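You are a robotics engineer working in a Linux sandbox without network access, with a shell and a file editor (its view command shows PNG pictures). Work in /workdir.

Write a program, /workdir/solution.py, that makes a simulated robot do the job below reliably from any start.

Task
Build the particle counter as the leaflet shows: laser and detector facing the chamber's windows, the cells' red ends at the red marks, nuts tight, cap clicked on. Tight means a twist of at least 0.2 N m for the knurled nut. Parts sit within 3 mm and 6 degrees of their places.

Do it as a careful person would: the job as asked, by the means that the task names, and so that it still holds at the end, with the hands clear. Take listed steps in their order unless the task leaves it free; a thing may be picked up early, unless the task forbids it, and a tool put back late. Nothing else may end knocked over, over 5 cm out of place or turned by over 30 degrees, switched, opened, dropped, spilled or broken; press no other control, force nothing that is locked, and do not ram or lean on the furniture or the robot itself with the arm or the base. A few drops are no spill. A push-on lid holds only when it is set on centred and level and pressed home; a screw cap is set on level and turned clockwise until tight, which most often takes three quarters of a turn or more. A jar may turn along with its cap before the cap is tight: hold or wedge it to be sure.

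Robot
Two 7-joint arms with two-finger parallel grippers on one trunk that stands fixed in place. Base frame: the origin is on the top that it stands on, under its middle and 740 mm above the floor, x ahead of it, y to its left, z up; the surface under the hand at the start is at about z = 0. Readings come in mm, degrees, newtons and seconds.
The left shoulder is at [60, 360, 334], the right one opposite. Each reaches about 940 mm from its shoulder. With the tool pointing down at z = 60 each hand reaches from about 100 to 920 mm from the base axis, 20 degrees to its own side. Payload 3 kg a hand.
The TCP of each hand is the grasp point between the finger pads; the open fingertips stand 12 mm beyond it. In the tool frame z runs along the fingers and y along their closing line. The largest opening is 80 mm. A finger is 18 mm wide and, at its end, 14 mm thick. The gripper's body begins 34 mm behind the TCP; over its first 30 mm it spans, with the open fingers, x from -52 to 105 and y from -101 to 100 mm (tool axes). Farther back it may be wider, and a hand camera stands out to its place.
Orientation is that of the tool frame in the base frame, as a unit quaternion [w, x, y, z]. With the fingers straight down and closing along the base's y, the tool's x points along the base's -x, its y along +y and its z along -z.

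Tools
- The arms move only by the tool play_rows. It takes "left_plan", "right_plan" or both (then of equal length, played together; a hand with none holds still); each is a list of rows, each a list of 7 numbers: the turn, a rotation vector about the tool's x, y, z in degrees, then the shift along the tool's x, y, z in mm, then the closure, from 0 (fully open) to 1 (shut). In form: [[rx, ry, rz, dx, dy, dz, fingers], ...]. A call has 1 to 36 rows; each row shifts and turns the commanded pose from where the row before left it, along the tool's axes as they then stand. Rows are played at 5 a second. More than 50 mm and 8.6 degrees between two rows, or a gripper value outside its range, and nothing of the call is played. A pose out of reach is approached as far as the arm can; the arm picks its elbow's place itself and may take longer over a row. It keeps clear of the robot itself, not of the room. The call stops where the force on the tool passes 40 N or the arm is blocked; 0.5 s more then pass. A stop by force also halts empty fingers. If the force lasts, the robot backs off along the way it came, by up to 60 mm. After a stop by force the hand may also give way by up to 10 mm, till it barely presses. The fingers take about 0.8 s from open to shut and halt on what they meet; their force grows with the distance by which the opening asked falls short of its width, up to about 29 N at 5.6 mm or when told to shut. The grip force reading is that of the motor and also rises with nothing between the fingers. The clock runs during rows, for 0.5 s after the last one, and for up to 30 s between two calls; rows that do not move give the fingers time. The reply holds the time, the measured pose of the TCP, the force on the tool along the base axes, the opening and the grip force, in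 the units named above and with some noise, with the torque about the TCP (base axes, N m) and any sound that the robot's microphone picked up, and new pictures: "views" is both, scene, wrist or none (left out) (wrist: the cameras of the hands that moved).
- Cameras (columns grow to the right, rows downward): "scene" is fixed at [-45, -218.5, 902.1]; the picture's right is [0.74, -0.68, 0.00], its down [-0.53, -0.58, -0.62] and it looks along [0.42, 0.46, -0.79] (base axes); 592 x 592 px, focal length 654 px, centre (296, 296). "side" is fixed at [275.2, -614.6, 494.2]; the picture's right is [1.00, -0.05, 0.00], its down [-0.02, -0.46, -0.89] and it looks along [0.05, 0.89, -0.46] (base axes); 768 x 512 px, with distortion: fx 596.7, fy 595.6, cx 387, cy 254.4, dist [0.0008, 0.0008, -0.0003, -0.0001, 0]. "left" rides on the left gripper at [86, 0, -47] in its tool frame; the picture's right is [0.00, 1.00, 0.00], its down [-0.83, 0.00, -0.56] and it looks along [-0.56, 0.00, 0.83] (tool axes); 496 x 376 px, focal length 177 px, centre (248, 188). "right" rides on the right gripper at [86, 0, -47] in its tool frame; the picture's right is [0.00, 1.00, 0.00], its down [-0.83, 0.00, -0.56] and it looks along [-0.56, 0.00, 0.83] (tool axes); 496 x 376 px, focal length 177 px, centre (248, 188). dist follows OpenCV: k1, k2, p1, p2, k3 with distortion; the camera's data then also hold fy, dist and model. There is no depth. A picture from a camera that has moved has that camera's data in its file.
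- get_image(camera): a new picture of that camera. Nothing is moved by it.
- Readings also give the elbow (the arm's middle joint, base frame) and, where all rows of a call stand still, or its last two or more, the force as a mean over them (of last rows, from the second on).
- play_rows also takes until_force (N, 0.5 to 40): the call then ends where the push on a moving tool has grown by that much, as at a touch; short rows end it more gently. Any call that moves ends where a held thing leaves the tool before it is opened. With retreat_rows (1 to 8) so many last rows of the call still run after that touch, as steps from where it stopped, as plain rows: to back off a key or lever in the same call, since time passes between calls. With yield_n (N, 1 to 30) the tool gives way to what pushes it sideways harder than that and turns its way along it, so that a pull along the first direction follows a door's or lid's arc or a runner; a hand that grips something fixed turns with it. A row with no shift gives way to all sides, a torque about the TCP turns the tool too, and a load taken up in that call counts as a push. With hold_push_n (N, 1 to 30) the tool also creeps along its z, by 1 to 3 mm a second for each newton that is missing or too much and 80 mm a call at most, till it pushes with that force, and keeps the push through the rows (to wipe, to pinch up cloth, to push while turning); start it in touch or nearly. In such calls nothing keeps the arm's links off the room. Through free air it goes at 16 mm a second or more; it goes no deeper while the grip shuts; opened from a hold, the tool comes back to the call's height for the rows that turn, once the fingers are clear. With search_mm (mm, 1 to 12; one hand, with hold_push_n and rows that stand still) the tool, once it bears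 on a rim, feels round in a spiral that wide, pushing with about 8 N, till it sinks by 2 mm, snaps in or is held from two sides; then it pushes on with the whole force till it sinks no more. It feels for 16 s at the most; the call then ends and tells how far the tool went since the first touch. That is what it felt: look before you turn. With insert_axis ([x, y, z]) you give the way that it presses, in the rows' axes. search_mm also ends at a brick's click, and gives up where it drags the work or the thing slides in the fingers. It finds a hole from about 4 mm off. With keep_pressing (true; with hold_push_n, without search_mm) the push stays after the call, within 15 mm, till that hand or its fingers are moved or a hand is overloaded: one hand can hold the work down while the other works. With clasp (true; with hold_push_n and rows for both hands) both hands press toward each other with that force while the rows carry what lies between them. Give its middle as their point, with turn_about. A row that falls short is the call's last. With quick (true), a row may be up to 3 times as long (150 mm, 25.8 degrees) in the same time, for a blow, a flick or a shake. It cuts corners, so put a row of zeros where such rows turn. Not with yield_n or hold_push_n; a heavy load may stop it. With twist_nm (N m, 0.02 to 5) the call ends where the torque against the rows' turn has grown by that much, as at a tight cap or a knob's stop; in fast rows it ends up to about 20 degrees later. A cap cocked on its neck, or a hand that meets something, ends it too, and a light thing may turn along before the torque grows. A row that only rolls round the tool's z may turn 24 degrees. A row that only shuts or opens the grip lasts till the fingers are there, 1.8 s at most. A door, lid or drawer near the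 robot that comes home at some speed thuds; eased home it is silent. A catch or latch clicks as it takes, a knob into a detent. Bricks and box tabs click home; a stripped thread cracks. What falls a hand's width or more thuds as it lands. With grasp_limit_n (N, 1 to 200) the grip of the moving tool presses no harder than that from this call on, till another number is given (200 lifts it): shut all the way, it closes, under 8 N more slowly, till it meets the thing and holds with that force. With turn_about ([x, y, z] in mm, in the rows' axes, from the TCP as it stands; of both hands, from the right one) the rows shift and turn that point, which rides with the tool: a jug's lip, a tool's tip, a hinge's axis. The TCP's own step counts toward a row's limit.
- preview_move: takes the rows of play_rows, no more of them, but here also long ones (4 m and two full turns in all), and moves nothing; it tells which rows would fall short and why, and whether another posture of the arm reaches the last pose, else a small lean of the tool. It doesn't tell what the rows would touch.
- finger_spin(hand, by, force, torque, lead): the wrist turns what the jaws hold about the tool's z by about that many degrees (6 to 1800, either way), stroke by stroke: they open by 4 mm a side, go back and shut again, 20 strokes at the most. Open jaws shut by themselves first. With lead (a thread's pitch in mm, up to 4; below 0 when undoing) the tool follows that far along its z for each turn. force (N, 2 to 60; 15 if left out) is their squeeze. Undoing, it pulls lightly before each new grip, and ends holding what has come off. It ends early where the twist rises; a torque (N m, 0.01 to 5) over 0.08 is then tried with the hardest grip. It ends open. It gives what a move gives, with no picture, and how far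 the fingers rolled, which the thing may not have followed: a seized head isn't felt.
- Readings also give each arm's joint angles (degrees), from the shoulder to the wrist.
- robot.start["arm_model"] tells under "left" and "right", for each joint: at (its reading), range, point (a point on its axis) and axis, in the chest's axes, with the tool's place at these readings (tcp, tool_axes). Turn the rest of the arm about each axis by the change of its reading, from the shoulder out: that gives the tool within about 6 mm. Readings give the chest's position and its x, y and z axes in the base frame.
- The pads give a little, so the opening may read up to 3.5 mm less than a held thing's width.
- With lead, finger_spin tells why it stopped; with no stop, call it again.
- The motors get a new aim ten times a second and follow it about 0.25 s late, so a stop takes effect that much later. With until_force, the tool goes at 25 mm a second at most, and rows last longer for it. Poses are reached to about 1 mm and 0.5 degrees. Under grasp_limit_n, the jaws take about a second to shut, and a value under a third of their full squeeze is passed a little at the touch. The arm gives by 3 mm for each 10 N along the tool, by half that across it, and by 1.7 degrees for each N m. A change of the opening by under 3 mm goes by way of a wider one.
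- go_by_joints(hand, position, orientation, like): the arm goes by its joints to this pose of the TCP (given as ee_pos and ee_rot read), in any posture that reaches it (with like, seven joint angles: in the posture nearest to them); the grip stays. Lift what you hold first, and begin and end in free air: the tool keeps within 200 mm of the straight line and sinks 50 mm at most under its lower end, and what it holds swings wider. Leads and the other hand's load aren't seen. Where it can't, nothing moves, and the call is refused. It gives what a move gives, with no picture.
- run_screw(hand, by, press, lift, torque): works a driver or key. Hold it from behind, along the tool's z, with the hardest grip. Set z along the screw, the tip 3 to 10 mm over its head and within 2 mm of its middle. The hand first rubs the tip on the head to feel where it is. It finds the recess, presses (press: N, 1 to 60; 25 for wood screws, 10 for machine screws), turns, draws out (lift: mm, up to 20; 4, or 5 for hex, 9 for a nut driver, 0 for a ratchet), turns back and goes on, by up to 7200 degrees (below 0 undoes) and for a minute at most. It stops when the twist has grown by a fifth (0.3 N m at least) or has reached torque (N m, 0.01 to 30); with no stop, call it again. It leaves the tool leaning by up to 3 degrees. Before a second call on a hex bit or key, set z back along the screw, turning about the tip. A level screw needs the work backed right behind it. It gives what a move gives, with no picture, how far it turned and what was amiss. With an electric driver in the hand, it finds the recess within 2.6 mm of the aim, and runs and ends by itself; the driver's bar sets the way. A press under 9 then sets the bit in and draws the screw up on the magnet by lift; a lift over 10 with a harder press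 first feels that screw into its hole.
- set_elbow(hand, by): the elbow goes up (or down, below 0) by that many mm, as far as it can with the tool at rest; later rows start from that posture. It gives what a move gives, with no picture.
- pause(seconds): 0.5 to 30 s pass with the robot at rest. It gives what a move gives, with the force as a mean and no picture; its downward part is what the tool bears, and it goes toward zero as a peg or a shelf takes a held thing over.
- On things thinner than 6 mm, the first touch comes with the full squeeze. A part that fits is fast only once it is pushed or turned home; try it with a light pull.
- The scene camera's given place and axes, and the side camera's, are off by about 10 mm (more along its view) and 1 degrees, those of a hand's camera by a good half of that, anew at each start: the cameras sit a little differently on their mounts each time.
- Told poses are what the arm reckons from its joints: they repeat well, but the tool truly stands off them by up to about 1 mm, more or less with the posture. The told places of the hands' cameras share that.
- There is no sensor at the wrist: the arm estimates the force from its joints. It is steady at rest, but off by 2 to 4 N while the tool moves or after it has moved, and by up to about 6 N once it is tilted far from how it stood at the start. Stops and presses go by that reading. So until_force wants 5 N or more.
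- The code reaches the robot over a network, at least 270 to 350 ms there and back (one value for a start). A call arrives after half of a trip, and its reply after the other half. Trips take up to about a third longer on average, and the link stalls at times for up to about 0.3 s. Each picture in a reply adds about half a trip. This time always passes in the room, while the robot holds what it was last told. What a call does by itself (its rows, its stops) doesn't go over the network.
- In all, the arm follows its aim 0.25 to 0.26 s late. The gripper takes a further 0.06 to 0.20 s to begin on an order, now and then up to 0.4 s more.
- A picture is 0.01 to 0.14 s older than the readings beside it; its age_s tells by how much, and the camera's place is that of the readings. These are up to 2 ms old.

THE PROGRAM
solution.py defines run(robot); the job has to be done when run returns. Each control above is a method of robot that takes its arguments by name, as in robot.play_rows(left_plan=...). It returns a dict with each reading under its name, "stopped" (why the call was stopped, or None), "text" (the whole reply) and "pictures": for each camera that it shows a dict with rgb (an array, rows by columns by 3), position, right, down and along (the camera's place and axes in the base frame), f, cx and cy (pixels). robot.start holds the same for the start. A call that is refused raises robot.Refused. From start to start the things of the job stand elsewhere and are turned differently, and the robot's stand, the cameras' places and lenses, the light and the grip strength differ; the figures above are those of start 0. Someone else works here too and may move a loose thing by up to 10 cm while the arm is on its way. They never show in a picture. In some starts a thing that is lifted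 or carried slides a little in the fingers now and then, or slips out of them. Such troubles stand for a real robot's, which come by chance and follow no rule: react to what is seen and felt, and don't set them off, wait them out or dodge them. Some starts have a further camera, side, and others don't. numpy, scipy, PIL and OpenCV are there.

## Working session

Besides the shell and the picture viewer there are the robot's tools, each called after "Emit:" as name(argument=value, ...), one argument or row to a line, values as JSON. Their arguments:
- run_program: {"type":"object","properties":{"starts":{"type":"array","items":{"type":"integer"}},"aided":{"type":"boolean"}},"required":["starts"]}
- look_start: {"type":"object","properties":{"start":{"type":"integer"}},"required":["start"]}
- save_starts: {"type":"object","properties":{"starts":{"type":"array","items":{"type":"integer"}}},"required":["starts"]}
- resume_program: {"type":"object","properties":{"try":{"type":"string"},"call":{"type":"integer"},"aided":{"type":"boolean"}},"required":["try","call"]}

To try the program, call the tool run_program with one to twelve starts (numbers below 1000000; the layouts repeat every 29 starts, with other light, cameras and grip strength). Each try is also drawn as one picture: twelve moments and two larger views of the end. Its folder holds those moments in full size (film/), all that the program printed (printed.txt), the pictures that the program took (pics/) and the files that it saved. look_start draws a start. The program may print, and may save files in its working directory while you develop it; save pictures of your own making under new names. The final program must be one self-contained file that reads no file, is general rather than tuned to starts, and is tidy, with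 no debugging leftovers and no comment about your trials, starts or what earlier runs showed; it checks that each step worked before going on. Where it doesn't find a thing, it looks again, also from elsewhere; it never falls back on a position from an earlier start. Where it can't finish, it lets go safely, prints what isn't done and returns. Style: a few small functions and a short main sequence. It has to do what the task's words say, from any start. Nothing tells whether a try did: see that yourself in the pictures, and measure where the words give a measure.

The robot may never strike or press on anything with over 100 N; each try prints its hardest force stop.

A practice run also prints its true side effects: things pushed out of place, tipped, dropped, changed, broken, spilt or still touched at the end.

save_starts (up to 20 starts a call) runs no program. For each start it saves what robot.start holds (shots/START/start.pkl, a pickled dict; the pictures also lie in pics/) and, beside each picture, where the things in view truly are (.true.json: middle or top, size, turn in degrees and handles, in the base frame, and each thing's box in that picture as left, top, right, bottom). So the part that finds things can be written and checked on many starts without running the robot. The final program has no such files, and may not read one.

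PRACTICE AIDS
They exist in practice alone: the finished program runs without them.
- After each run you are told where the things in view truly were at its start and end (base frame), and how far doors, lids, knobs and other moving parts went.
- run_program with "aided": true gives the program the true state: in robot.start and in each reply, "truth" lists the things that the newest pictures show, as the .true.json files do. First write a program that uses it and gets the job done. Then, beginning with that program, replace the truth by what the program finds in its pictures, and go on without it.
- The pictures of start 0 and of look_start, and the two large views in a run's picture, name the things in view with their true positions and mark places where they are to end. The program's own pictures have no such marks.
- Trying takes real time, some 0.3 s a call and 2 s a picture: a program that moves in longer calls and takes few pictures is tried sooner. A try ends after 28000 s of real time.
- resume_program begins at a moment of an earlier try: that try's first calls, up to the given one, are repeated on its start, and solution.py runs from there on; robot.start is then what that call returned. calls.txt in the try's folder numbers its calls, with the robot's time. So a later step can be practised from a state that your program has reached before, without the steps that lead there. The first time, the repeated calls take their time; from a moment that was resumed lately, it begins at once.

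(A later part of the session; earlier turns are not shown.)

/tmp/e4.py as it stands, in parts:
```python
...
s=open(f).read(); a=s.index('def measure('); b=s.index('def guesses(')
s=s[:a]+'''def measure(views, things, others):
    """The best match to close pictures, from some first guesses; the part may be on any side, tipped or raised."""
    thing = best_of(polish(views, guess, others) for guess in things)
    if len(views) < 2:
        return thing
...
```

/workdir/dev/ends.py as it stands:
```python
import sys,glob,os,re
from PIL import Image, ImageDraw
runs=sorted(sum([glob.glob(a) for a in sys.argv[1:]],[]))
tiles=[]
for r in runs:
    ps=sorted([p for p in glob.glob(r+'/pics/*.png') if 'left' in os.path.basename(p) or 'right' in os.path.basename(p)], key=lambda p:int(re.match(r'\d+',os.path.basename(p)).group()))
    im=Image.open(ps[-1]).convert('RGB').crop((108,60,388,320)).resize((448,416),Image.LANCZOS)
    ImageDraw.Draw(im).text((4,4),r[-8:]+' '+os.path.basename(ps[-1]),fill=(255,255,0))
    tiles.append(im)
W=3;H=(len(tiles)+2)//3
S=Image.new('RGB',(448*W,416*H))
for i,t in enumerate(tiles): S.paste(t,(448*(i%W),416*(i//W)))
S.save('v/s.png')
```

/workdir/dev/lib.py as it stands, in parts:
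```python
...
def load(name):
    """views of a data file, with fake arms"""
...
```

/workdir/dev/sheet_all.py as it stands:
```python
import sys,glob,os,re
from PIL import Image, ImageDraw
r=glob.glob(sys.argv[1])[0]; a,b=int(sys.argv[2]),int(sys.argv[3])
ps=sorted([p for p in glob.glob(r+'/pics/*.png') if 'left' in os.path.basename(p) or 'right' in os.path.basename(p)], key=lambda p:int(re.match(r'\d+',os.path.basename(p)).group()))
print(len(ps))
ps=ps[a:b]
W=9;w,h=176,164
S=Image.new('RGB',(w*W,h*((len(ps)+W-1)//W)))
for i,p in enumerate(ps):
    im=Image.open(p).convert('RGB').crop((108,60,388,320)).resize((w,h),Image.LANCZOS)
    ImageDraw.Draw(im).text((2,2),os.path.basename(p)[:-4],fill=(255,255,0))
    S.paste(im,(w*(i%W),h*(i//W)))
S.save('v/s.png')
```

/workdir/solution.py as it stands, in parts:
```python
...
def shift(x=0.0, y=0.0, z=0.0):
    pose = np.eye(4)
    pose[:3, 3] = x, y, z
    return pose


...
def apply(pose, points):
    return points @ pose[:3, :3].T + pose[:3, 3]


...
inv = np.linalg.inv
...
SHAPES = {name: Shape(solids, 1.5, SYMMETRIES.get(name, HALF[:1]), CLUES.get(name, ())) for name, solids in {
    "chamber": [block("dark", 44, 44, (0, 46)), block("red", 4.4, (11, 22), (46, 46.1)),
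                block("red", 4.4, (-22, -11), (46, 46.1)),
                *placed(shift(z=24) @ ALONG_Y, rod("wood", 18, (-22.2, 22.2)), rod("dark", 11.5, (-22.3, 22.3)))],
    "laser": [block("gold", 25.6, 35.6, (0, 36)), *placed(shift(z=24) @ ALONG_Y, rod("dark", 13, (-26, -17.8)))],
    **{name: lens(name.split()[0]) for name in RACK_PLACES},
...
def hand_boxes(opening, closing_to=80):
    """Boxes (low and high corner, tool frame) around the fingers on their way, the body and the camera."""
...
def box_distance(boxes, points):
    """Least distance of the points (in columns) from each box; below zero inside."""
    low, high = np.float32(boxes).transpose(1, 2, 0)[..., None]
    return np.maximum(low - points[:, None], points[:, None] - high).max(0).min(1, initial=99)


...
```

View /workdir/v/s.png

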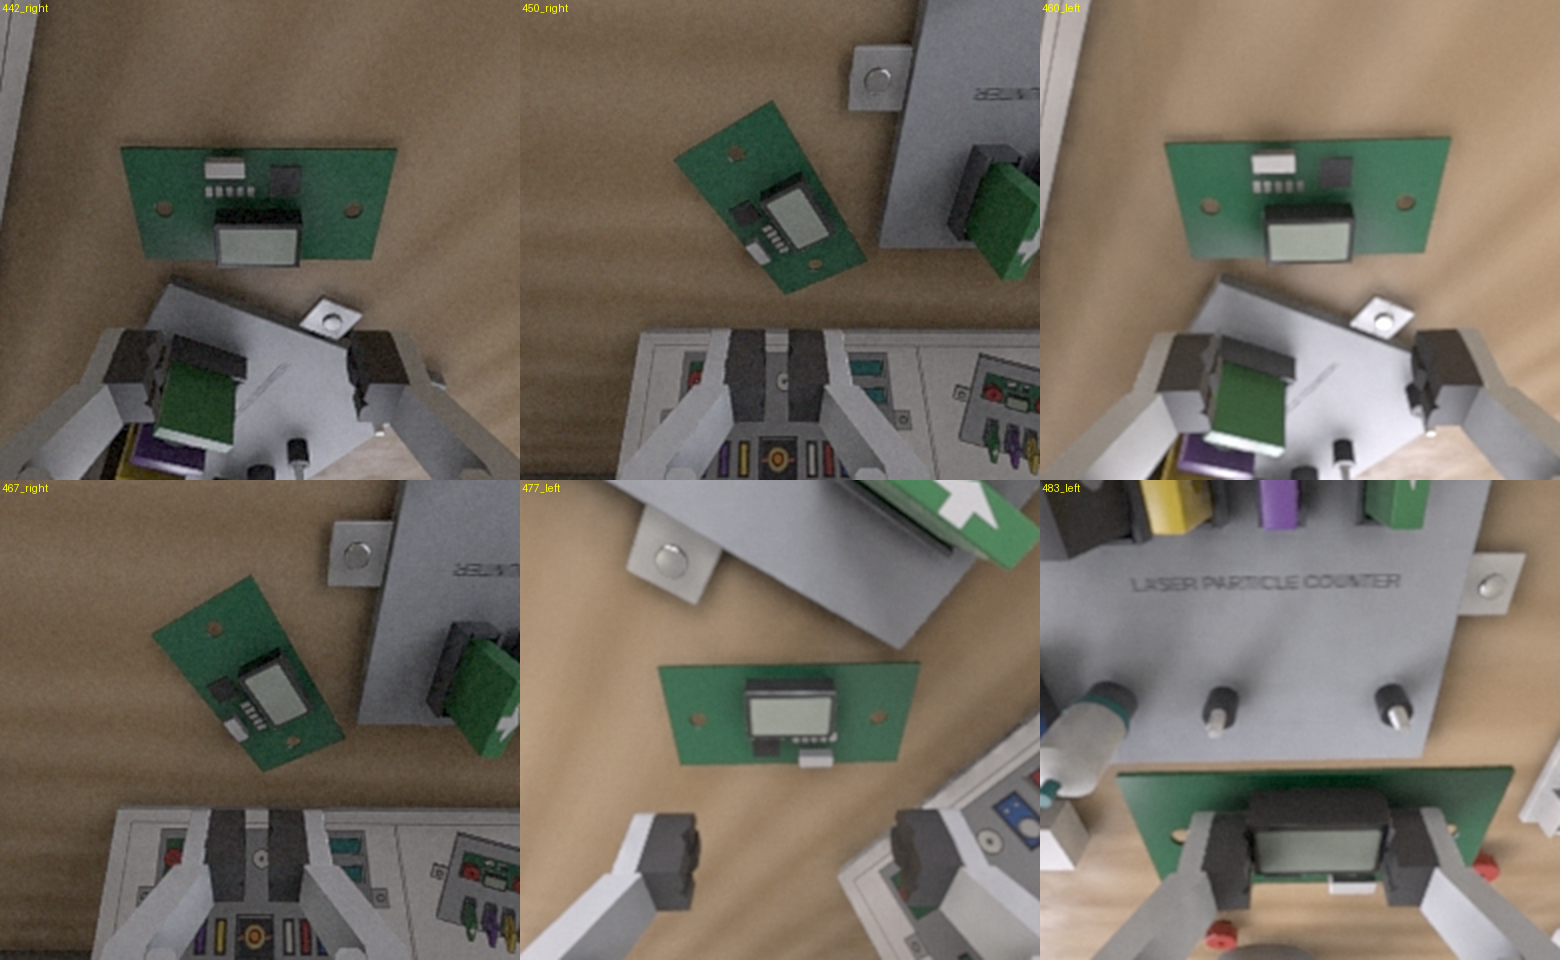

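```bash
cd /workdir; cat src/e_plan.py; cat src/f0_grip.py; grep -n "lens" src/b1_kit.py | cut -c1-200
```

```text
# ---------------------------------------------------------------- room to move

LIFT = 55


def rough(pose):
    return tuple((pose[:3] * (10, 10, 10, 0.06)).round().flat)


class Room:
    """The free room of one arm among the things, the walls and the other arm."""

    def __init__(self, arm, other, things, plate):
        self.arm, self.other, self.known = arm, other, {}
        points = np.vstack([apply(thing.pose, thing.shape.points) for thing in things])
        self.tree = cKDTree(points[points[:, Z] > 20])
        feet = [apply(thing.pose, KEEP_OFF.points) for thing in things if thing.shape is ARM_FOOT]
        self.points = np.array(np.vstack([points, *feet]).T, np.float32, order="C")
        self.walls = plate.pose[:2, 3] + (BENCH_BACK, BENCH_END)
        self.slabs = [thing.shape.planes[0] @ inv(thing.pose) for thing in things if thing.shape in (PLATE, LEAFLET)]

    def around(self, pose):
        """The same room, for a hand that stays near that place."""
        room = copy.copy(self)
        room.points = within(self.points, pose[:3, 3] - (220, 220, pose[Z, 3] - 0.5), pose[:3, 3] + 220)
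        return room

    def hand_gap(self, pose, boxes, below=0.0):
        return self.hand_gaps(pose, boxes, below).min()

    def hand_gaps(self, pose, boxes, below=0.0):
        """Room round each box of the hand; what lies lower than its lowest point by more than below doesn't count."""
        reach = apply(pose, corners(boxes))
        near = within(self.points, reach.min(0) - (20, 20, below), reach.max(0) + 20)
        near = np.float32(pose[:3, :3].T) @ (near - np.float32(pose[:3, 3:]))
        near = within(near, boxes[:, 0].min(0) - 20, boxes[:, 1].max(0) + 20)
        gaps = np.minimum(box_distance(boxes, near), 20) - 2 * (boxes[:, 1, Z] < -25)
        sunk = reach[:, Z].min() < 0 or any((slab[:, :3] @ reach.T + slab[:, 3:]).max(0).min() < 0
                                            for slab in self.slabs)
        return np.minimum(gaps, -1 if sunk else (self.walls - reach[:, :2]).min() - 3)

    def arm_gaps(self, joints):
        """Least room round the arm's links, for rows of joint angles."""
        spheres = self.arm.links(joints)[1]
        centres, radii = spheres[:, LINKS, :3], spheres[:, LINKS, 3]
        room = np.min([self.tree.query(centres, distance_upper_bound=110)[0], (self.walls - centres[..., :2]).min(-1),
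                       centres[..., Z] - 30], 0) - radii
        return np.min([room.min(1), sphere_gaps(spheres[:, FAR_END], spheres[:, NEAR_END]) - 6,
                       sphere_gaps(spheres[:, MOVING], self.other) - 6], 0).clip(None, 50)

    def posture(self, pose, near=None, pull=200):
        """The cost and joint angles of the best clear posture for the pose."""
        joints = self.arm.postures(pose)
        if not len(joints):
            return np.inf, None
        cost = self.arm.strain(joints) + (0 if near is None else (np.abs(joints - near).max(1) / pull) ** 2)
        joints, cost = joints[np.argsort(cost)[:80]], np.sort(cost)[:80]
        gaps = self.arm_gaps(joints)
        cost = np.where(gaps > 0, cost + (np.minimum(gaps - 25, 0) / 15) ** 2, np.inf)
        return cost.min(), joints[cost.argmin()] if np.isfinite(cost.min()) else None

    def working_posture(self, pose):
        """The cost and joint angles of a posture over the pose, from which the tool can go straight down to it."""
        key = rough(pose)
            strain, joints = self.posture(shift(z=LIFT) @ pose, self.arm.joints)
            if strain < 30:
                strain = max(strain, self.posture(pose, joints, 15)[0] - 0.5)
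            failures = sum(max(np.divide(gap(pose, other), (20, 18))) < 1 for other in self.arm.failed)
            self.known[key] = strain + 6 * failures, joints

    def gap_at(self, joints, boxes):
        return min(self.arm_gaps(joints)[0], self.hand_gap(self.arm.links(joints)[0][0], boxes, 20))

    def is_clear(self, start, goal, boxes):
        """Whether the arm can go straight from one posture to the other."""
        line = np.linspace(start, goal, int(np.abs(goal - start).max() / 4) + 4)
        arm, poses = self.arm_gaps(line), self.arm.links(line)[0]
        lowest = (poses[:, Z, :3] @ corners(boxes).T).min(1) + poses[:, Z, 3]
        if arm.min() < min(arm[0] - 3, arm[-1] - 3, 15) or lowest.min() < min(lowest[0], lowest[-1], 75) - 8:
            return False
        ends = np.minimum([self.hand_gap(pose, boxes, 20) for pose in poses[[0, -1]]], 12) - 1.5
        away = [norm(poses[:, :3, 3] - pose[:3, 3]) / 10 + end for pose, end in zip(poses[[0, -1]], ends)]
        wanted = np.minimum(np.min(away, 0), 15)
        return all(self.hand_gap(pose, boxes, 20) > gap_ for pose, gap_ in zip(poses[1:-1], wanted[1:-1]))

    def exits(self, joints, boxes):
        """The posture, and those above and in front of it that can be reached straight from it."""
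        pose, inward = self.arm.links(joints)[0][0], np.sign(self.arm.shoulder[Y])
        steps = [(0, 0, 50), (0, 0, 120), (0, 0, 220), (-80, 0, 120), (90, 0, 30), (150, 0, 130),
                 (120, 120 * inward, 90)]
        moved = [self.posture(shift(*step) @ pose, joints, 25)[1] for step in steps
                 if self.hand_gap(shift(*step) @ pose, boxes, 20) > 3]
        return [[]] + [[via] for via in moved if via is not None and self.is_clear(joints, via, boxes)]

    def routes(self, start, goal, boxes):
        """Clear lists of postures from the start to the goal, the shortest first."""
        if self.is_clear(start, goal, boxes):
            yield [goal]
        high = [np.r_[joints[0], PARKED[1:6], joints[6]] for joints in (start, goal)]
        ends = list(itertools.product(self.exits(start, boxes), self.exits(goal, boxes)))
        for middle in [], [(high[0] + high[1]) / 2], high, [PARKED]:
            if any(self.gap_at(via, boxes) < 10 for via in middle):
                continue
            ways = [([start, *a][-1:] + middle + [*b, goal][:1], a + middle + b + [goal]) for a, b in ends]
            ways.sort(key=lambda way: np.sum(np.abs(np.diff([start, *way[1]], axis=0))[:, :6].max(1) + 10))
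            clear = (way for across, way in ways
                     if len(way) > 1 and all(self.is_clear(*leg, boxes) for leg in zip(across, across[1:])))
            yield from itertools.islice(clear, 2)
        yield from itertools.islice(self.detours(start, goal, boxes), 2)

    def detours(self, start, goal, boxes):
        """Routes from two random trees of postures that grow toward each other."""
        random, trees = np.random.default_rng(0), ([[start]], [[goal]])
        for near, far in [trees, trees[::-1]] * 500:
            target = PARKED + random.normal(size=7) * (70, 40, 50, 40, 70, 50, 100)
            way = min(near, key=lambda way: norm(way[-1] - target) + 300 * random.random())
            step = unit(unit(target - way[-1]) + random.normal(size=7) / 4) * random.choice((10, 25, 60))
            via = np.clip(way[-1] + step, *(self.arm.limits + (5, -5)).T)
            if self.gap_at(via, boxes) > min(self.gap_at(way[-1], boxes), 15) and self.is_clear(way[-1], via, boxes):
                near.append([*way, via])
                meeting = min(far, key=lambda other: norm(other[-1] - via))
                if self.is_clear(via, meeting[-1], boxes):
                    yield self.shortened([*way, via, *meeting[::-1]][::1 if near is trees[0] else -1], boxes)

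    def shortened(self, way, boxes):
        """The postures after the first, without those that can be skipped."""
        if len(way) < 2:
            return []
        k = next(k for k in range(len(way) - 1, 0, -1) if k == 1 or self.is_clear(way[0], way[k], boxes))
        return [way[k], *self.shortened(way[k:], boxes)]

    def travel(self, joints, pose, boxes):
        """Brings the arm into the posture, which gives the pose, by a clear way."""
        for _ in range(2):
            start = self.arm.joints
            for way in self.routes(start, joints, boxes):
                if all(self.leg(via, pose if via is joints else None) for via in way):
                    return
                if start is not self.arm.joints:
                    break
        raise NoWay("the %s arm finds no way" % self.arm.side)

    def leg(self, joints, pose=None, splits=4):
        """One straight way of the joints; the robot takes a wide curve only in pieces, and a tight one only by rows."""
        pose = self.arm.links(joints)[0][0] if pose is None else pose
        way = self.arm.links(np.linspace(self.arm.joints, joints, 9))[0][:, :3, 3]
        if way[:, Z].min() > way[[0, -1], Z].min() - 40 and norm(way - np.linspace(way[0], way[-1], 9)).max() < 190:
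            with contextlib.suppress(self.arm.robot.Refused):
                self.arm.swing(joints, pose)
                return True
        if np.abs(joints - self.arm.joints).max() < 25:
            return self.arm.slide(pose, 80)
        halfway = (self.arm.joints + joints) / 2
        return splits > 0 and self.leg(halfway, None, splits - 1) and self.leg(joints, pose, splits - 1)

    def reach(self, options, boxes):
        """Goes to the best of several (cost, pose) that it can reach; tells whether it did."""
        ranked = []
        for cost, pose in sorted(options, key=lambda option: option[0]):
            if len(ranked) > 2 and cost > sorted(entry[0] for entry in ranked)[2]:
                break
            strain, joints = self.posture(pose, self.arm.joints)
            if strain < 7 and self.hand_gap(pose, boxes, 20) > 10:
                ranked.append((cost + strain, joints, pose))
        for _, joints, pose in sorted(ranked, key=lambda entry: entry[0])[:3]:
            with contextlib.suppress(NoWay):
                self.travel(joints, pose, boxes)
                return True
        return False


def viewpoints(arm, point, distance, azimuth, dip, leeway=75):
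    """(cost, tool pose) for looking at the point, about from that direction."""
    return [((swing / 30) ** 2 + (tilt / 12) ** 2 + (farther / 50) ** 2,
             shift(*point) @ turn(Z, azimuth + swing) @ turn(Y, dip + tilt) @ shift(-distance - farther)
             @ turn(Y, 90) @ turn(Z, 90) @ inv(arm.mount))
            for swing in range(-leeway, leeway + 1, 15) for tilt in (-24, -12, 0, 12) for farther in (0, 50, 100)]


# ---------------------------------------------------------------- grips
# Pairs of faces that the pads can hold: their middle, the part's axis that runs from one to the other,
# their distance, and their half extents across that axis.

FACES = {
    "chamber": [((0, 0, 23), axis, 44 + 2 * (axis == Z), 21, 21) for axis in (X, Y, Z)],
    "laser": [((0, 0, 18), X, 25.6, 17, 17), ((0, -4.1, 24), Y, 43.8, 5, 5), ((0, 0, 18), Z, 36, 12, 17)],
    **dict.fromkeys(RACK_PLACES, [((0, 0, 32), X, 34, 4, 10), ((0, 0, 38), Y, 8, 12, 4), ((0, 0, 21), Z, 42, 17, 4)]),
    "sleeve": [((0, 0, 17.1), Y, 26, 0, 5.6), ((0, 0, 11.4), Z, 22.8, 6, 6)],
    "jet": [((0, 0, 19.4), Y, 15.6, 0, 5.9), ((0, 0, 20), Z, 40, 2, 2)],
    "cap": [((0, 0, 7), Y, 13.8, 0, 7)],
    "cell": [((0, 0, 9), X, 17.8, 12, 0), ((0, 0, 9), Y, 64, 5, 5)],
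    "spacer": [((0, 0, 7), Y, 14.8, 0, 7)],
    "capsule": [((0, 0, 30), Y, 24.3, 0, 13), ((0, 0, 27.5), Z, 55, 2, 2)],
    "pump": [((0, 0, 13), X, 43.7, 11, 13), ((0, 0, 13), Y, 23.7, 16, 13), ((9.2, 0, 22), Z, 43.8, 8, 8)],
    "board": [((9, 0, 6.6), Y, 33.8, 10.7, 5.1), ((9, 5, 6.6), X, 21.4, 8, 5.1)],
    "nut": [((0, 0, 10), Y, 26.7, 0, 4), ((0, 0, 7), Z, 14.1, 6, 6)],
}

Grip = collections.namedtuple("Grip", "cost pose width face most")
Stop = collections.namedtuple("Stop", "cost pose opening joints")
Plan = collections.namedtuple("Plan", "cost arm grip start end")


def covered(face, poses):
    """The share of a face's points that the pads cover, for tool poses."""
    u, _, z = np.moveaxis((face - poses[..., None, :3, 3]) @ poses[..., :3, :3], -1, 0)
    return (ndtr(8.5 - np.abs(u)) * ndtr(9 - np.abs(z - 2.5))).mean(-1)


def grips_on(middle, axis, width, *extents):
    """Grips on a pair of faces from all round: the best for each depth, as far as the pads still hold."""
    frame = shift(*middle) @ (turn(Z, 90), np.eye(4), turn(X, 90))[axis]
    face = apply(frame, np.array([(u, 0, z) for u, z in itertools.product(*(np.linspace(-e, e, 11) for e in extents))]))
    offsets = np.array([[shift(aside, 0, -back) for aside in (0, -3, 3, -6, 6)] for back in np.arange(0, 33, 1.5)])
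    leans = np.add.outer([0, 90, 180, 270], [0, 15, 25, 35, 45, 55, 65, 75]).ravel()
    poses = (frame @ turn(Y, leans) @ DOWN)[:, None, None] @ offsets
    most = covered(face, poses).max()
    held = covered(face, poses) / most
    costs = 6 * (1 - held) ** 2 + 0.05 * np.arange(5) + 0.002 * np.abs(offsets[..., Z, 3] + 12) + 2.5 * (width < 10)
    useful = (held > 0.2) & (costs <= costs.min(-1, keepdims=True) + np.ptp(extents) * 0.1 * (np.arange(5) > 2))
    return [Grip(cost, pose, width, face, most) for cost, pose in zip(costs[useful], poses[useful])]


def is_clear_of(shape, grip):
    return box_distance(hand_boxes(grip.width + 3), apply(inv(grip.pose), shape.edge_points).T).min() > 0.8


@functools.lru_cache(None)
def grips(kind):
    """The ways to hold a part, as tool poses in its frame."""
    shape, found = SHAPES[kind], []
    for face in FACES[kind]:
        turned = inv(shift(*face[0])) @ shape.symmetries @ shift(*face[0])
        flips = HALF[:1 if (turned[:, face[1], face[1]] < -0.99).any() else 2]
        found += [grip._replace(pose=grip.pose @ flip) for grip in grips_on(*face) for flip in flips]
    return [grip for grip in found if is_clear_of(shape, grip)]


def variants(shape, pose):
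    """The poses that look like this one; a round part is first rolled about its axis till its x is level."""
    if len(shape.symmetries) <= 2:
        return pose @ shape.symmetries
    rolled = pose @ shape.symmetries[:360]
    step = 15 if np.ptp(rolled[:, Z, X]) < 0.5 else 9
    return rolled[np.argmin(np.abs(rolled[:, Z, X]) - 0.02 * rolled[:, X, X])] @ shape.symmetries[::step]


def slant(poses):
    """How awkwardly tool poses lean."""
    usable = (poses[..., Z, Z] < -0.36) & (np.abs(poses[..., Z, Y]) < 0.47)
    return np.where(usable, (1 + poses[..., Z, Z]) * 9 + 16 * poses[..., Z, Y] ** 2, np.inf)


def working_gaps(room, pose, width):
    """The room round the fingers and round the whole hand, as it comes down to the pose and shuts."""
    boxes = hand_boxes(width + 5, width)
    gaps = room.hand_gaps(shift(z=-1.2) @ pose, boxes)
    if gaps[:6].min() > -1 and gaps.min() > -4:
        gaps = np.minimum(gaps, room.hand_gaps(shift(z=LIFT) @ pose, boxes))
    return gaps[:6].min(), gaps.min()


def stops(room, poses, width, most, limit, least=0.3):
    """The tool poses at which the hand has room to work, the cheapest first; the body's margin may be used up."""
    found = []
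    for cost, pose in zip(slant(poses), poses):
        if cost < limit:
            fingers, hand = working_gaps(room, pose, width)
            if min(fingers, hand + 3) > least:
                cost += max(1 - hand / 7, 0) ** 2 * 3 + max(-hand, 0) * 2
                found.append(Stop(cost, pose, min(width + np.clip(2.5 + fingers, 5, most), 80), None))
    return sorted(found, key=lambda stop: stop.cost)


def tight_grips(room, kind, start):
    """For a part that is hemmed in: grips between the listed ones, shifted and turned for the most room."""
    shape, random, found = SHAPES[kind], np.random.default_rng(0), []
    starts = variants(shape, start)

    def ease(place, grip):
        fingers, hand = working_gaps(room, place @ grip.pose, grip.width)
        held = covered(grip.face, grip.pose) / grip.most
        return min(fingers, hand + 2, 30 * (held - 0.2), 30 - slant(place @ grip.pose))

    seeds = [(place, grip) for grip in grips(kind)[::2] for place in starts[slant(starts @ grip.pose) < 30]]
    seeds = {tuple((2 * (place @ grip.pose)[:3, Z]).round()) + ((place @ grip.pose)[Z, X] > 0,): (place, grip)
             for place, grip in sorted(seeds, key=lambda seed: ease(*seed))}
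    for best in sorted(seeds.values(), key=lambda seed: -ease(*seed))[:10]:
        for scale in np.geomspace(2, 0.4, 8):
            place, grip = best
            turns = np.int32(random.normal(size=40) * 3 * scale) % 360 * (len(shape.symmetries) > 2)
            steps = random.normal(size=(40, 6)) * (1, 0, 1, 0, 2, 0) * scale
            best = max(best, *((place @ shape.symmetries[k], grip._replace(pose=grip.pose @ motion(step)))
                               for k, step in zip(turns, steps)), key=lambda seed: ease(*seed))
        place, grip = best
        if ease(place, grip) > 0 and is_clear_of(shape, grip):
            found.append(grip._replace(cost=0, pose=inv(starts[0]) @ place @ grip.pose))
    return found


def best_stop(room, options, limit):
    """The cheapest stop, counting the arm's posture over it and at it."""
    best = Stop(limit, None, None, None)
    for stop in options:
        if stop.cost < best.cost:
            strain, joints = room.working_posture(stop.pose)
            if stop.cost + strain < best.cost:
                best = stop._replace(cost=stop.cost + strain, joints=joints)
    return best


def all_variants(kind, poses):
    return np.vstack([variants(SHAPES[kind], pose) for pose in poses])


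def best_plan(rooms, kind, start, goals, ways, limit=25):
    """The arm, the grip and the tool poses that bring a part from its start to one of the goals."""
    starts, ends = all_variants(kind, [start]), all_variants(kind, goals)
    here, there = rooms[0].around(start), rooms[0].around(goals[0])
    ranked = [(grip.cost + slant(starts @ grip.pose).min() + slant(ends @ grip.pose).min(), grip) for grip in ways]
    best, enough = Plan(limit, None, None, None, None), limit
    for least, grip in sorted(ranked, key=lambda entry: entry[0]):
        if least > enough:
            break
        last = stops(there, ends @ grip.pose, grip.width, 12, best.cost - grip.cost)
        first = last and stops(here, starts @ grip.pose, grip.width, 20, best.cost - grip.cost - last[0].cost)
        for room in rooms if first else []:
            begin = best_stop(room, first, best.cost - grip.cost - last[0].cost)
            if begin.joints is not None:
                end = best_stop(room, last, best.cost - grip.cost - begin.cost)
                if end.joints is not None:
                    best = Plan(grip.cost + begin.cost + end.cost, room.arm, grip, begin, end)
                    enough = min(enough, (least + best.cost - 0.5) / 2)
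    return best if best.arm else None


8:    "white lens": (49, 34, DECK), "red lens": (49, 56, DECK), "blue lens": (49, 78, DECK),
9:    "green lens": (49, -112, DECK), "purple lens": (49, -82, DECK), "yellow lens": (49, -56, DECK),
17:RACK_PLACES = {colour + " lens": shift(0, 67.5 - 27 * k, 10)
39:                            *[(lens, 35.2, 9.2, 20.2) for lens in RACK_PLACES]]:
48:def lens(colour):
85:                                    for solid in placed(place, *lens(name.split()[0]))], 3,
86:                  clues=[(colour, RACK_PLACES[colour + " lens"][:3, 3] + (0, 0, 36), 20)
91:              **{name: HALF for name in RACK_PLACES if name != "green lens"}}
98:    **{name: lens(name.split()[0]) for name in RACK_PLACES},
121:    SHAPES["green lens"]: ([shift(z=42), shift(z=29) @ FRONT], 0.2),
122:    **{SHAPES[colour + " lens"]: ([shift(z=z) @ FRONT, shift(z=z) @ BACK], contrast) for colour, z, contrast in [
```

```bash
cd /workdir; grep -n "def hand_boxes" -B3 -A22 solution.py | cut -c1-160; grep -n "mount" solution.py | head -5 | cut -c1-160; python - <<'EOF'
import json,numpy as np, solution as S
from numpy.linalg import inv
np.set_printoptions(precision=1,suppress=True)
M=np.eye(4); M[:3,0]=[0,1,0]; M[:3,1]=[-.83,0,-.56]; M[:3,2]=[-.56,0,.83]; M[:3,3]=[86,0,-47]
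for n in ['442_right','460_left','477_left']:
    d=json.load(open('runs/054_start143/pics/%s.json'%n))
    C=np.eye(4); C[:3,0]=d['right'];C[:3,1]=d['down'];C[:3,2]=d['along'];C[:3,3]=d['position']
    T=S.shift(z=-55)@C@inv(M)
    pts=S.apply(S.shift(420,-62,8),S.SHAPES['green lens'].points)
    loc=S.apply(inv(T),pts)
    b=S.hand_boxes(54)
    print(n,T[:3,3],T[:3,2].round(2),S.box_distance(b,np.float32(loc.T)), 'lens in tool',loc.min(0),loc.max(0))
EOF
```

```text
850-NEAR_END, MOVING, LINKS, FAR_END = slice(0, 7), slice(6, 23), slice(8, 18), slice(14, 23)
851-
852-
853:def hand_boxes(opening, closing_to=80):
854-    """Boxes (low and high corner, tool frame) around the fingers on their way, the body and the camera."""
855-    inner, outer = min(opening, closing_to) / 2, opening / 2
856-    fingers = [[(-9, inner, -7), (9, outer + 14.5, 12)], [(-10, inner + 3, -20), (10, outer + 22, -5)],
857-               [(-11, inner + 8, -34), (11, outer + 27, -18)]]
858-    fingers += [[(a[0], -b[1], a[2]), (b[0], -a[1], b[2])] for a, b in fingers]
859-    body = [[(-21, -102, -60), (21, 102, -32)], [(-32, -102, -150), (32, 102, -60)], [(-53, -17, -92), (0, 17, -46)],
860-            [(0, -8, -100), (80, 8, -62)]]
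861-    camera = [[(68, -16, -84), (x, 16, z)] for x, z in ((86, -42), (96, -49), (106, -56), (113, -64))]
862-    return np.array(fingers + body + camera, float)
863-
864-
865-def box_distance(boxes, points):
866-    """Least distance of the points (in columns) from each box; below zero inside."""
867-    low, high = np.float32(boxes).transpose(1, 2, 0)[..., None]
868-    return np.maximum(low - points[:, None], points[:, None] - high).max(0).min(1, initial=99)
869-
870-
871-def sphere_gaps(these, those):
872-    """Least room between two sets of spheres, for rows of them."""
873-    apart = norm(these[..., :, None, :3] - those[..., None, :, :3]) - these[..., :, None, 3] - those[..., None, :, 3]
874-    return apart.min((-1, -2))
875-
441:        return Thing(hand_shape(round(self.opening)), self.pose @ inv(self.arm.mount))
899:        self.told_mount = inv(self.pose) @ camera_pose(robot.start["pictures"][side])
903:    def mount(self):
904:        return self.told_mount @ self.correction
1000:        apart = np.concatenate([(view.tool - view.told @ inv(self.told_mount))[:3, 3] for view in views])
442_right [ 431.5 -141.6   13.8] [ 0.  0. -1.] [59.5 60.  61.  55.  54.  53.  43.  32.1 15.7 64.  99.  99.  99.  99. ] lens in tool [-87.3 -44.6 -36.2] [-64.  -10.8   6.1]
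460_left [ 435.3 -140.3   15.4] [-0.  0. -1.] [58.6 59.1 60.3 54.4 53.4 52.4 42.4 31.5 14.7 63.5 99.  99.  99.  99. ] lens in tool [-87.5 -42.8 -34.6] [-63.4  -9.3   7.6]
477_left [ 435.2 -140.7   16.2] [ 0. -0. -1.] [54.4 53.4 52.4 59.  59.4 60.7 42.4 31.4 63.4 27.7  7.7 14.7 21.7 29.7] lens in tool [ 63.4  10.1 -34.3] [87.8 43.5  8. ]
```

Emit:
run_program(
  starts=[148,149,150,151,152,153,154,155],
)

```text
start 148: the program ran to its end; ended at 1565 s after 633 calls; force stops 0; side effects: none; picture: runs/055_start148/film.png
truly, at the start (base frame, mm): focusing lens middle [362.0, 697.0, 31.0], turned -85.0 degrees; aperture plate middle [366.0, 643.0, 31.0], turned -85.0 degrees; shaping lens middle [370.0, 589.0, 31.0], turned -85.0 degrees; beam stop middle [359.0, 724.0, 31.0], turned -85.0 degrees; collecting lens middle [368.0, 616.0, 31.0], turned -85.0 degrees; detector plate middle [364.0, 670.0, 31.0], turned -85.0 degrees; laser module middle [242.0, 545.0, 18.0], turned 123.0 degrees; scattering chamber middle [226.0, 670.0, 23.0], turned 12.0 degrees; sheath sleeve middle [467.0, 704.0, 12.0], turned 81.0 degrees; sample jet middle [301.0, 162.0, 20.0], turned -88.0 degrees; exhaust capsule middle [95.0, 545.0, 28.0], turned 131.0 degrees; air pump middle [341.0, 112.0, 22.0], turned 44.0 degrees; battery cell middle [113.0, 20.0, 9.0], turned 109.0 degrees; battery cell middle [320.0, 30.0, 9.0], turned 89.0 degrees; spacer sleeve middle [163.0, 56.0, 7.0], turned 150.0 degrees; spacer sleeve middle [262.0, 359.0, 7.0], turned -141.0 degrees
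truly, at the end (base frame, mm): focusing lens middle [420.0, 428.0, 29.0], turned -90.0 degrees; aperture plate middle [420.0, 406.0, 29.0], turned -90.0 degrees; shaping lens middle [420.0, 384.0, 29.0], turned 90.0 degrees; beam stop middle [420.0, 294.0, 29.0], turned -90.0 degrees; collecting lens middle [420.0, 268.0, 29.0], turned -90.0 degrees; detector plate middle [420.0, 238.0, 29.0], turned -90.0 degrees; laser module middle [420.0, 464.0, 26.0], turned -90.0 degrees; scattering chamber middle [420.0, 339.0, 31.0], turned -90.0 degrees; sheath sleeve middle [420.0, 339.0, 54.0], turned 21.0 degrees; sample jet middle [421.0, 339.0, 71.0], turned -43.0 degrees; exhaust capsule middle [327.0, 348.0, 36.0], turned 71.0 degrees; air pump middle [327.0, 390.0, 30.0], turned -90.0 degrees; battery cell middle [308.0, 456.0, 17.0], turned -90.0 degrees; battery cell middle [345.0, 457.0, 17.0], turned -90.0 degrees; spacer sleeve middle [327.0, 222.0, 15.0], turned 148.0 degrees; spacer sleeve middle [327.0, 298.0, 15.0], turned -170.0 degrees

start 149: the program ran to its end; ended at 2524 s after 891 calls; force stops 0; side effects: none; picture: runs/055_start149/film.png
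truly, at the start (base frame, mm): focusing lens middle [339.0, 689.0, 31.0], turned -88.0 degrees; aperture plate middle [341.0, 635.0, 31.0], turned -88.0 degrees; shaping lens middle [342.0, 581.0, 31.0], turned -88.0 degrees; beam stop middle [339.0, 716.0, 31.0], turned -88.0 degrees; collecting lens middle [342.0, 608.0, 31.0], turned -88.0 degrees; detector plate middle [340.0, 662.0, 31.0], turned -88.0 degrees; laser module middle [215.0, 558.0, 18.0], turned 171.0 degrees; scattering chamber middle [172.0, 638.0, 23.0], turned -149.0 degrees; sheath sleeve middle [525.0, 682.0, 12.0], turned -139.0 degrees; sample jet middle [334.0, 369.0, 28.0], turned 5.0 degrees; exhaust capsule middle [278.0, 568.0, 28.0], turned -156.0 degrees; air pump middle [536.0, 49.0, 22.0], turned -50.0 degrees; battery cell middle [81.0, 169.0, 9.0], turned -105.0 degrees; battery cell middle [314.0, 49.0, 9.0], turned 71.0 degrees; spacer sleeve middle [158.0, 433.0, 7.0], turned -63.0 degrees; spacer sleeve middle [212.0, 165.0, 7.0], turned -22.0 degrees
truly, at the end (base frame, mm): focusing lens middle [420.0, 428.0, 29.0], turned -89.0 degrees; aperture plate middle [420.0, 406.0, 29.0], turned -90.0 degrees; shaping lens middle [420.0, 384.0, 29.0], turned -89.0 degrees; beam stop middle [420.0, 294.0, 29.0], turned -90.0 degrees; collecting lens middle [420.0, 268.0, 29.0], turned -89.0 degrees; detector plate middle [420.0, 238.0, 29.0], turned -90.0 degrees; laser module middle [420.0, 464.0, 26.0], turned -90.0 degrees; scattering chamber middle [420.0, 340.0, 31.0], turned 90.0 degrees; sheath sleeve middle [420.0, 339.0, 54.0], turned -139.0 degrees; sample jet middle [420.0, 339.0, 71.0], turned 96.0 degrees; exhaust capsule middle [326.0, 348.0, 36.0], turned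 -172.0 degrees; air pump middle [327.0, 390.0, 30.0], turned -90.0 degrees; battery cell middle [309.0, 457.0, 17.0], turned -90.0 degrees; battery cell middle [345.0, 457.0, 17.0], turned -90.0 degrees; spacer sleeve middle [326.0, 222.0, 15.0], turned -125.0 degrees; spacer sleeve middle [327.0, 298.0, 15.0], turned -82.0 degrees

start 150: the program ran to its end; ended at 1492 s after 613 calls; force stops 0; side effects: none; picture: runs/055_start150/film.png
truly, at the start (base frame, mm): focusing lens middle [280.0, 305.0, 31.0], turned -99.0 degrees; aperture plate middle [272.0, 252.0, 31.0], turned -99.0 degrees; shaping lens middle [264.0, 198.0, 31.0], turned -99.0 degrees; beam stop middle [284.0, 332.0, 31.0], turned -99.0 degrees; collecting lens middle [268.0, 225.0, 31.0], turned -99.0 degrees; detector plate middle [276.0, 278.0, 31.0], turned -99.0 degrees; laser module middle [201.0, 376.0, 18.0], turned 93.0 degrees; scattering chamber middle [436.0, 321.0, 23.0], turned -98.0 degrees; sheath sleeve middle [445.0, 102.0, 12.0], turned -107.0 degrees; sample jet middle [462.0, 260.0, 20.0], turned 110.0 degrees; exhaust capsule middle [442.0, -36.0, 28.0], turned -47.0 degrees; air pump middle [391.0, -272.0, 22.0], turned -171.0 degrees; battery cell middle [109.0, -205.0, 9.0], turned -166.0 degrees; battery cell middle [228.0, -300.0, 16.0], turned 86.0 degrees; spacer sleeve middle [138.0, -64.0, 7.0], turned 167.0 degrees; spacer sleeve middle [92.0, 139.0, 7.0], turned -135.0 degrees
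truly, at the end (base frame, mm): focusing lens middle [370.0, 78.0, 29.0], turned -90.0 degrees; aperture plate middle [370.0, 56.0, 29.0], turned -90.0 degrees; shaping lens middle [370.0, 34.0, 29.0], turned -90.0 degrees; beam stop middle [370.0, -56.0, 29.0], turned -90.0 degrees; collecting lens middle [370.0, -82.0, 29.0], turned -89.0 degrees; detector plate middle [370.0, -112.0, 29.0], turned -90.0 degrees; laser module middle [370.0, 114.0, 26.0], turned -90.0 degrees; scattering chamber middle [370.0, -11.0, 31.0], turned -90.0 degrees; sheath sleeve middle [370.0, -11.0, 54.0], turned -92.0 degrees; sample jet middle [370.0, -11.0, 71.0], turned 34.0 degrees; exhaust capsule middle [277.0, -2.0, 36.0], turned -32.0 degrees; air pump middle [277.0, 40.0, 30.0], turned -91.0 degrees; battery cell middle [295.0, 107.0, 17.0], turned -90.0 degrees; battery cell middle [259.0, 106.0, 17.0], turned -90.0 degrees; spacer sleeve middle [277.0, -52.0, 15.0], turned 166.0 degrees; spacer sleeve middle [277.0, -128.0, 15.0], turned -106.0 degrees

start 151: the program ran to its end; ended at 1505 s after 609 calls; force stops 0; side effects: none; picture: runs/055_start151/film.png
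truly, at the start (base frame, mm): focusing lens middle [398.0, 315.0, 31.0], turned -89.0 degrees; aperture plate middle [399.0, 261.0, 31.0], turned -89.0 degrees; shaping lens middle [400.0, 207.0, 31.0], turned -89.0 degrees; beam stop middle [398.0, 342.0, 31.0], turned -89.0 degrees; collecting lens middle [400.0, 234.0, 31.0], turned -89.0 degrees; detector plate middle [399.0, 288.0, 31.0], turned -89.0 degrees; laser module middle [435.0, 147.0, 18.0], turned -172.0 degrees; scattering chamber middle [259.0, 263.0, 23.0], turned -163.0 degrees; sheath sleeve middle [185.0, 279.0, 12.0], turned -123.0 degrees; sample jet middle [277.0, -222.0, 20.0], turned 143.0 degrees; exhaust capsule middle [376.0, -13.0, 36.0], turned -77.0 degrees; air pump middle [367.0, -424.0, 22.0], turned 116.0 degrees; battery cell middle [188.0, -269.0, 9.0], turned 82.0 degrees; battery cell middle [277.0, -273.0, 9.0], turned -167.0 degrees; spacer sleeve middle [157.0, -117.0, 7.0], turned 14.0 degrees; spacer sleeve middle [459.0, -319.0, 7.0], turned -147.0 degrees
truly, at the end (base frame, mm): focusing lens middle [420.0, 28.0, 29.0], turned -90.0 degrees; aperture plate middle [420.0, 6.0, 29.0], turned -90.0 degrees; shaping lens middle [420.0, -16.0, 29.0], turned -90.0 degrees; beam stop middle [420.0, -106.0, 29.0], turned -91.0 degrees; collecting lens middle [420.0, -132.0, 29.0], turned -90.0 degrees; detector plate middle [420.0, -162.0, 29.0], turned -89.0 degrees; laser module middle [420.0, 64.0, 26.0], turned -90.0 degrees; scattering chamber middle [420.0, -61.0, 31.0], turned 90.0 degrees; sheath sleeve middle [421.0, -62.0, 54.0], turned 146.0 degrees; sample jet middle [420.0, -62.0, 71.0], turned 157.0 degrees; exhaust capsule middle [327.0, -52.0, 36.0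], turned -48.0 degrees; air pump middle [327.0, -10.0, 30.0], turned -89.0 degrees; battery cell middle [345.0, 57.0, 17.0], turned -90.0 degrees; battery cell middle [310.0, 56.0, 17.0], turned -90.0 degrees; spacer sleeve middle [327.0, -178.0, 15.0], turned 13.0 degrees; spacer sleeve middle [327.0, -102.0, 15.0], turned -133.0 degrees

start 152: the program ran to its end; ended at 1801 s after 685 calls; force stops 0; side effects: none; picture: runs/055_start152/film.png
truly, at the start (base frame, mm): focusing lens middle [355.0, 481.0, 31.0], turned -90.0 degrees; aperture plate middle [355.0, 427.0, 31.0], turned -90.0 degrees; shaping lens middle [355.0, 373.0, 31.0], turned -90.0 degrees; beam stop middle [355.0, 508.0, 31.0], turned -90.0 degrees; collecting lens middle [355.0, 400.0, 31.0], turned -90.0 degrees; detector plate middle [355.0, 454.0, 31.0], turned -90.0 degrees; laser module middle [388.0, 622.0, 18.0], turned -43.0 degrees; scattering chamber middle [565.0, 495.0, 23.0], turned 51.0 degrees; sheath sleeve middle [281.0, 351.0, 12.0], turned -148.0 degrees; sample jet middle [338.0, 24.0, 28.0], turned -127.0 degrees; exhaust capsule middle [220.0, 436.0, 28.0], turned 47.0 degrees; air pump middle [135.0, -69.0, 22.0], turned -117.0 degrees; battery cell middle [159.0, -172.0, 9.0], turned -96.0 degrees; battery cell middle [255.0, -229.0, 9.0], turned -125.0 degrees; spacer sleeve middle [140.0, 192.0, 7.0], turned 147.0 degrees; spacer sleeve middle [172.0, 329.0, 7.0], turned -75.0 degrees
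truly, at the end (base frame, mm): focusing lens middle [420.0, 228.0, 29.0], turned 90.0 degrees; aperture plate middle [420.0, 206.0, 29.0], turned -90.0 degrees; shaping lens middle [420.0, 184.0, 29.0], turned -91.0 degrees; beam stop middle [420.0, 94.0, 29.0], turned 89.0 degrees; collecting lens middle [420.0, 68.0, 29.0], turned -89.0 degrees; detector plate middle [420.0, 38.0, 29.0], turned -90.0 degrees; laser module middle [420.0, 264.0, 26.0], turned -90.0 degrees; scattering chamber middle [420.0, 139.0, 31.0], turned 90.0 degrees; sheath sleeve middle [420.0, 139.0, 54.0], turned -169.0 degrees; sample jet middle [420.0, 139.0, 71.0], turned -131.0 degrees; exhaust capsule middle [327.0, 148.0, 36.0], turned -147.0 degrees; air pump middle [327.0, 190.0, 30.0], turned -90.0 degrees; battery cell middle [345.0, 256.0, 17.0], turned -90.0 degrees; battery cell middle [309.0, 256.0, 17.0], turned -90.0 degrees; spacer sleeve middle [327.0, 98.0, 15.0], turned 144.0 degrees; spacer sleeve middle [327.0, 22.0, 15.0], turned 100.0 degrees

start 153: the program ran to its end; ended at 1843 s after 681 calls; force stops 0; side effects: none; picture: runs/055_start153/film.png
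truly, at the start (base frame, mm): focusing lens middle [345.0, 428.0, 31.0], turned -79.0 degrees; aperture plate middle [355.0, 375.0, 31.0], turned -79.0 degrees; shaping lens middle [366.0, 322.0, 31.0], turned -79.0 degrees; beam stop middle [340.0, 454.0, 31.0], turned -79.0 degrees; collecting lens middle [361.0, 348.0, 31.0], turned -79.0 degrees; detector plate middle [350.0, 401.0, 31.0], turned -79.0 degrees; laser module middle [551.0, 289.0, 18.0], turned -16.0 degrees; scattering chamber middle [197.0, 283.0, 23.0], turned 51.0 degrees; sheath sleeve middle [490.0, 244.0, 12.0], turned -54.0 degrees; sample jet middle [431.0, 233.0, 20.0], turned -43.0 degrees; exhaust capsule middle [241.0, 400.0, 12.0], turned 105.0 degrees; air pump middle [65.0, -60.0, 22.0], turned 3.0 degrees; battery cell middle [116.0, -225.0, 9.0], turned -145.0 degrees; battery cell middle [282.0, -317.0, 9.0], turned -136.0 degrees; spacer sleeve middle [127.0, 232.0, 7.0], turned 155.0 degrees; spacer sleeve middle [379.0, 263.0, 7.0], turned -66.0 degrees
truly, at the end (base frame, mm): focusing lens middle [420.0, 128.0, 29.0], turned -90.0 degrees; aperture plate middle [420.0, 106.0, 29.0], turned -90.0 degrees; shaping lens middle [420.0, 84.0, 29.0], turned -90.0 degrees; beam stop middle [420.0, -6.0, 29.0], turned -90.0 degrees; collecting lens middle [420.0, -32.0, 29.0], turned -89.0 degrees; detector plate middle [420.0, -62.0, 29.0], turned -90.0 degrees; laser module middle [420.0, 164.0, 26.0], turned -91.0 degrees; scattering chamber middle [420.0, 40.0, 31.0], turned -90.0 degrees; sheath sleeve middle [421.0, 40.0, 54.0], turned -84.0 degrees; sample jet middle [421.0, 40.0, 71.0], turned -58.0 degrees; exhaust capsule middle [327.0, 48.0, 36.0], turned -146.0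 degrees; air pump middle [327.0, 90.0, 30.0], turned -91.0 degrees; battery cell middle [309.0, 157.0, 17.0], turned -90.0 degrees; battery cell middle [345.0, 157.0, 17.0], turned -90.0 degrees; spacer sleeve middle [327.0, -78.0, 15.0], turned -161.0 degrees; spacer sleeve middle [327.0, -2.0, 15.0], turned -127.0 degrees

start 154: the program ran to its end; ended at 1694 s after 637 calls; force stops 0; side effects: none; picture: runs/055_start154/film.png
truly, at the start (base frame, mm): focusing lens middle [338.0, 403.0, 31.0], turned -91.0 degrees; aperture plate middle [336.0, 349.0, 31.0], turned -91.0 degrees; shaping lens middle [335.0, 295.0, 31.0], turned -91.0 degrees; beam stop middle [338.0, 430.0, 31.0], turned -91.0 degrees; collecting lens middle [336.0, 322.0, 31.0], turned -91.0 degrees; detector plate middle [337.0, 376.0, 31.0], turned -91.0 degrees; laser module middle [121.0, 163.0, 18.0], turned 77.0 degrees; scattering chamber middle [228.0, 331.0, 23.0], turned -116.0 degrees; sheath sleeve middle [474.0, 95.0, 12.0], turned -27.0 degrees; sample jet middle [255.0, 269.0, 20.0], turned -166.0 degrees; exhaust capsule middle [199.0, -57.0, 28.0], turned -146.0 degrees; air pump middle [551.0, -196.0, 22.0], turned 37.0 degrees; battery cell middle [146.0, -242.0, 9.0], turned 109.0 degrees; battery cell middle [252.0, -129.0, 9.0], turned -131.0 degrees; spacer sleeve middle [150.0, 50.0, 7.0], turned -29.0 degrees; spacer sleeve middle [109.0, 55.0, 7.0], turned -40.0 degrees
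truly, at the end (base frame, mm): focusing lens middle [420.0, 128.0, 29.0], turned -90.0 degrees; aperture plate middle [420.0, 106.0, 29.0], turned -90.0 degrees; shaping lens middle [420.0, 84.0, 29.0], turned -90.0 degrees; beam stop middle [420.0, -6.0, 29.0], turned -90.0 degrees; collecting lens middle [420.0, -32.0, 29.0], turned -89.0 degrees; detector plate middle [420.0, -62.0, 29.0], turned -89.0 degrees; laser module middle [420.0, 164.0, 26.0], turned -90.0 degrees; scattering chamber middle [420.0, 39.0, 31.0], turned -90.0 degrees; sheath sleeve middle [420.0, 38.0, 54.0], turned -27.0 degrees; sample jet middle [420.0, 38.0, 71.0], turned 178.0 degrees; exhaust capsule middle [327.0, 48.0, 36.0], turned -131.0 degrees; air pump middle [327.0, 90.0, 30.0], turned -90.0 degrees; battery cell middle [309.0, 156.0, 17.0], turned -90.0 degrees; battery cell middle [345.0, 157.0, 17.0], turned -90.0 degrees; spacer sleeve middle [327.0, -78.0, 15.0], turned -89.0 degrees; spacer sleeve middle [327.0, -2.0, 15.0], turned -70.0 degrees

start 155: the program ran to its end; ended at 1500 s after 612 calls; force stops 0; side effects: none; picture: runs/055_start155/film.png
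truly, at the start (base frame, mm): focusing lens middle [301.0, 305.0, 31.0], turned -107.0 degrees; aperture plate middle [286.0, 253.0, 31.0], turned -107.0 degrees; shaping lens middle [270.0, 201.0, 31.0], turned -107.0 degrees; beam stop middle [309.0, 330.0, 31.0], turned -107.0 degrees; collecting lens middle [278.0, 227.0, 31.0], turned -107.0 degrees; detector plate middle [293.0, 279.0, 31.0], turned -107.0 degrees; laser module middle [416.0, 368.0, 18.0], turned 19.0 degrees; scattering chamber middle [205.0, 403.0, 23.0], turned 104.0 degrees; sheath sleeve middle [114.0, 40.0, 12.0], turned -24.0 degrees; sample jet middle [397.0, 119.0, 28.0], turned -99.0 degrees; exhaust capsule middle [143.0, 214.0, 28.0], turned 55.0 degrees; air pump middle [391.0, -208.0, 22.0], turned -172.0 degrees; battery cell middle [295.0, -175.0, 14.0], turned 100.0 degrees; battery cell middle [101.0, -200.0, 16.0], turned 74.0 degrees; spacer sleeve middle [218.0, -184.0, 7.0], turned -17.0 degrees; spacer sleeve middle [289.0, -359.0, 7.0], turned 100.0 degrees
truly, at the end (base frame, mm): focusing lens middle [370.0, 78.0, 29.0], turned -90.0 degrees; aperture plate middle [370.0, 56.0, 29.0], turned -90.0 degrees; shaping lens middle [370.0, 34.0, 29.0], turned -90.0 degrees; beam stop middle [370.0, -56.0, 29.0], turned -90.0 degrees; collecting lens middle [370.0, -82.0, 29.0], turned -90.0 degrees; detector plate middle [370.0, -112.0, 29.0], turned -90.0 degrees; laser module middle [370.0, 114.0, 26.0], turned -89.0 degrees; scattering chamber middle [370.0, -11.0, 31.0], turned -90.0 degrees; sheath sleeve middle [371.0, -10.0, 54.0], turned -43.0 degrees; sample jet middle [371.0, -10.0, 71.0], turned -160.0 degrees; exhaust capsule middle [277.0, -2.0, 36.0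], turned -35.0 degrees; air pump middle [277.0, 40.0, 30.0], turned -90.0 degrees; battery cell middle [295.0, 107.0, 17.0], turned -90.0 degrees; battery cell middle [259.0, 106.0, 17.0], turned -90.0 degrees; spacer sleeve middle [277.0, -52.0, 15.0], turned 30.0 degrees; spacer sleeve middle [277.0, -128.0, 15.0], turned 144.0 degrees
```

```bash
cd /workdir; for d in runs/055_*; do echo "$d: $(cat $d/printed.txt | head -3) pics $(ls $d/pics/*.png | wc -l)"; done; rm -f v/s.png; python dev/ends.py 'runs/055_*'; cp v/s.png v/ends55.png; python dev/sheet_all.py 'runs/055_start149' 30 140
```

```text
runs/055_start148:  pics 105
runs/055_start149:  pics 158
runs/055_start150:  pics 104
runs/055_start151:  pics 101
runs/055_start152:  pics 112
runs/055_start153:  pics 110
runs/055_start154:  pics 112
runs/055_start155:  pics 106
156
```

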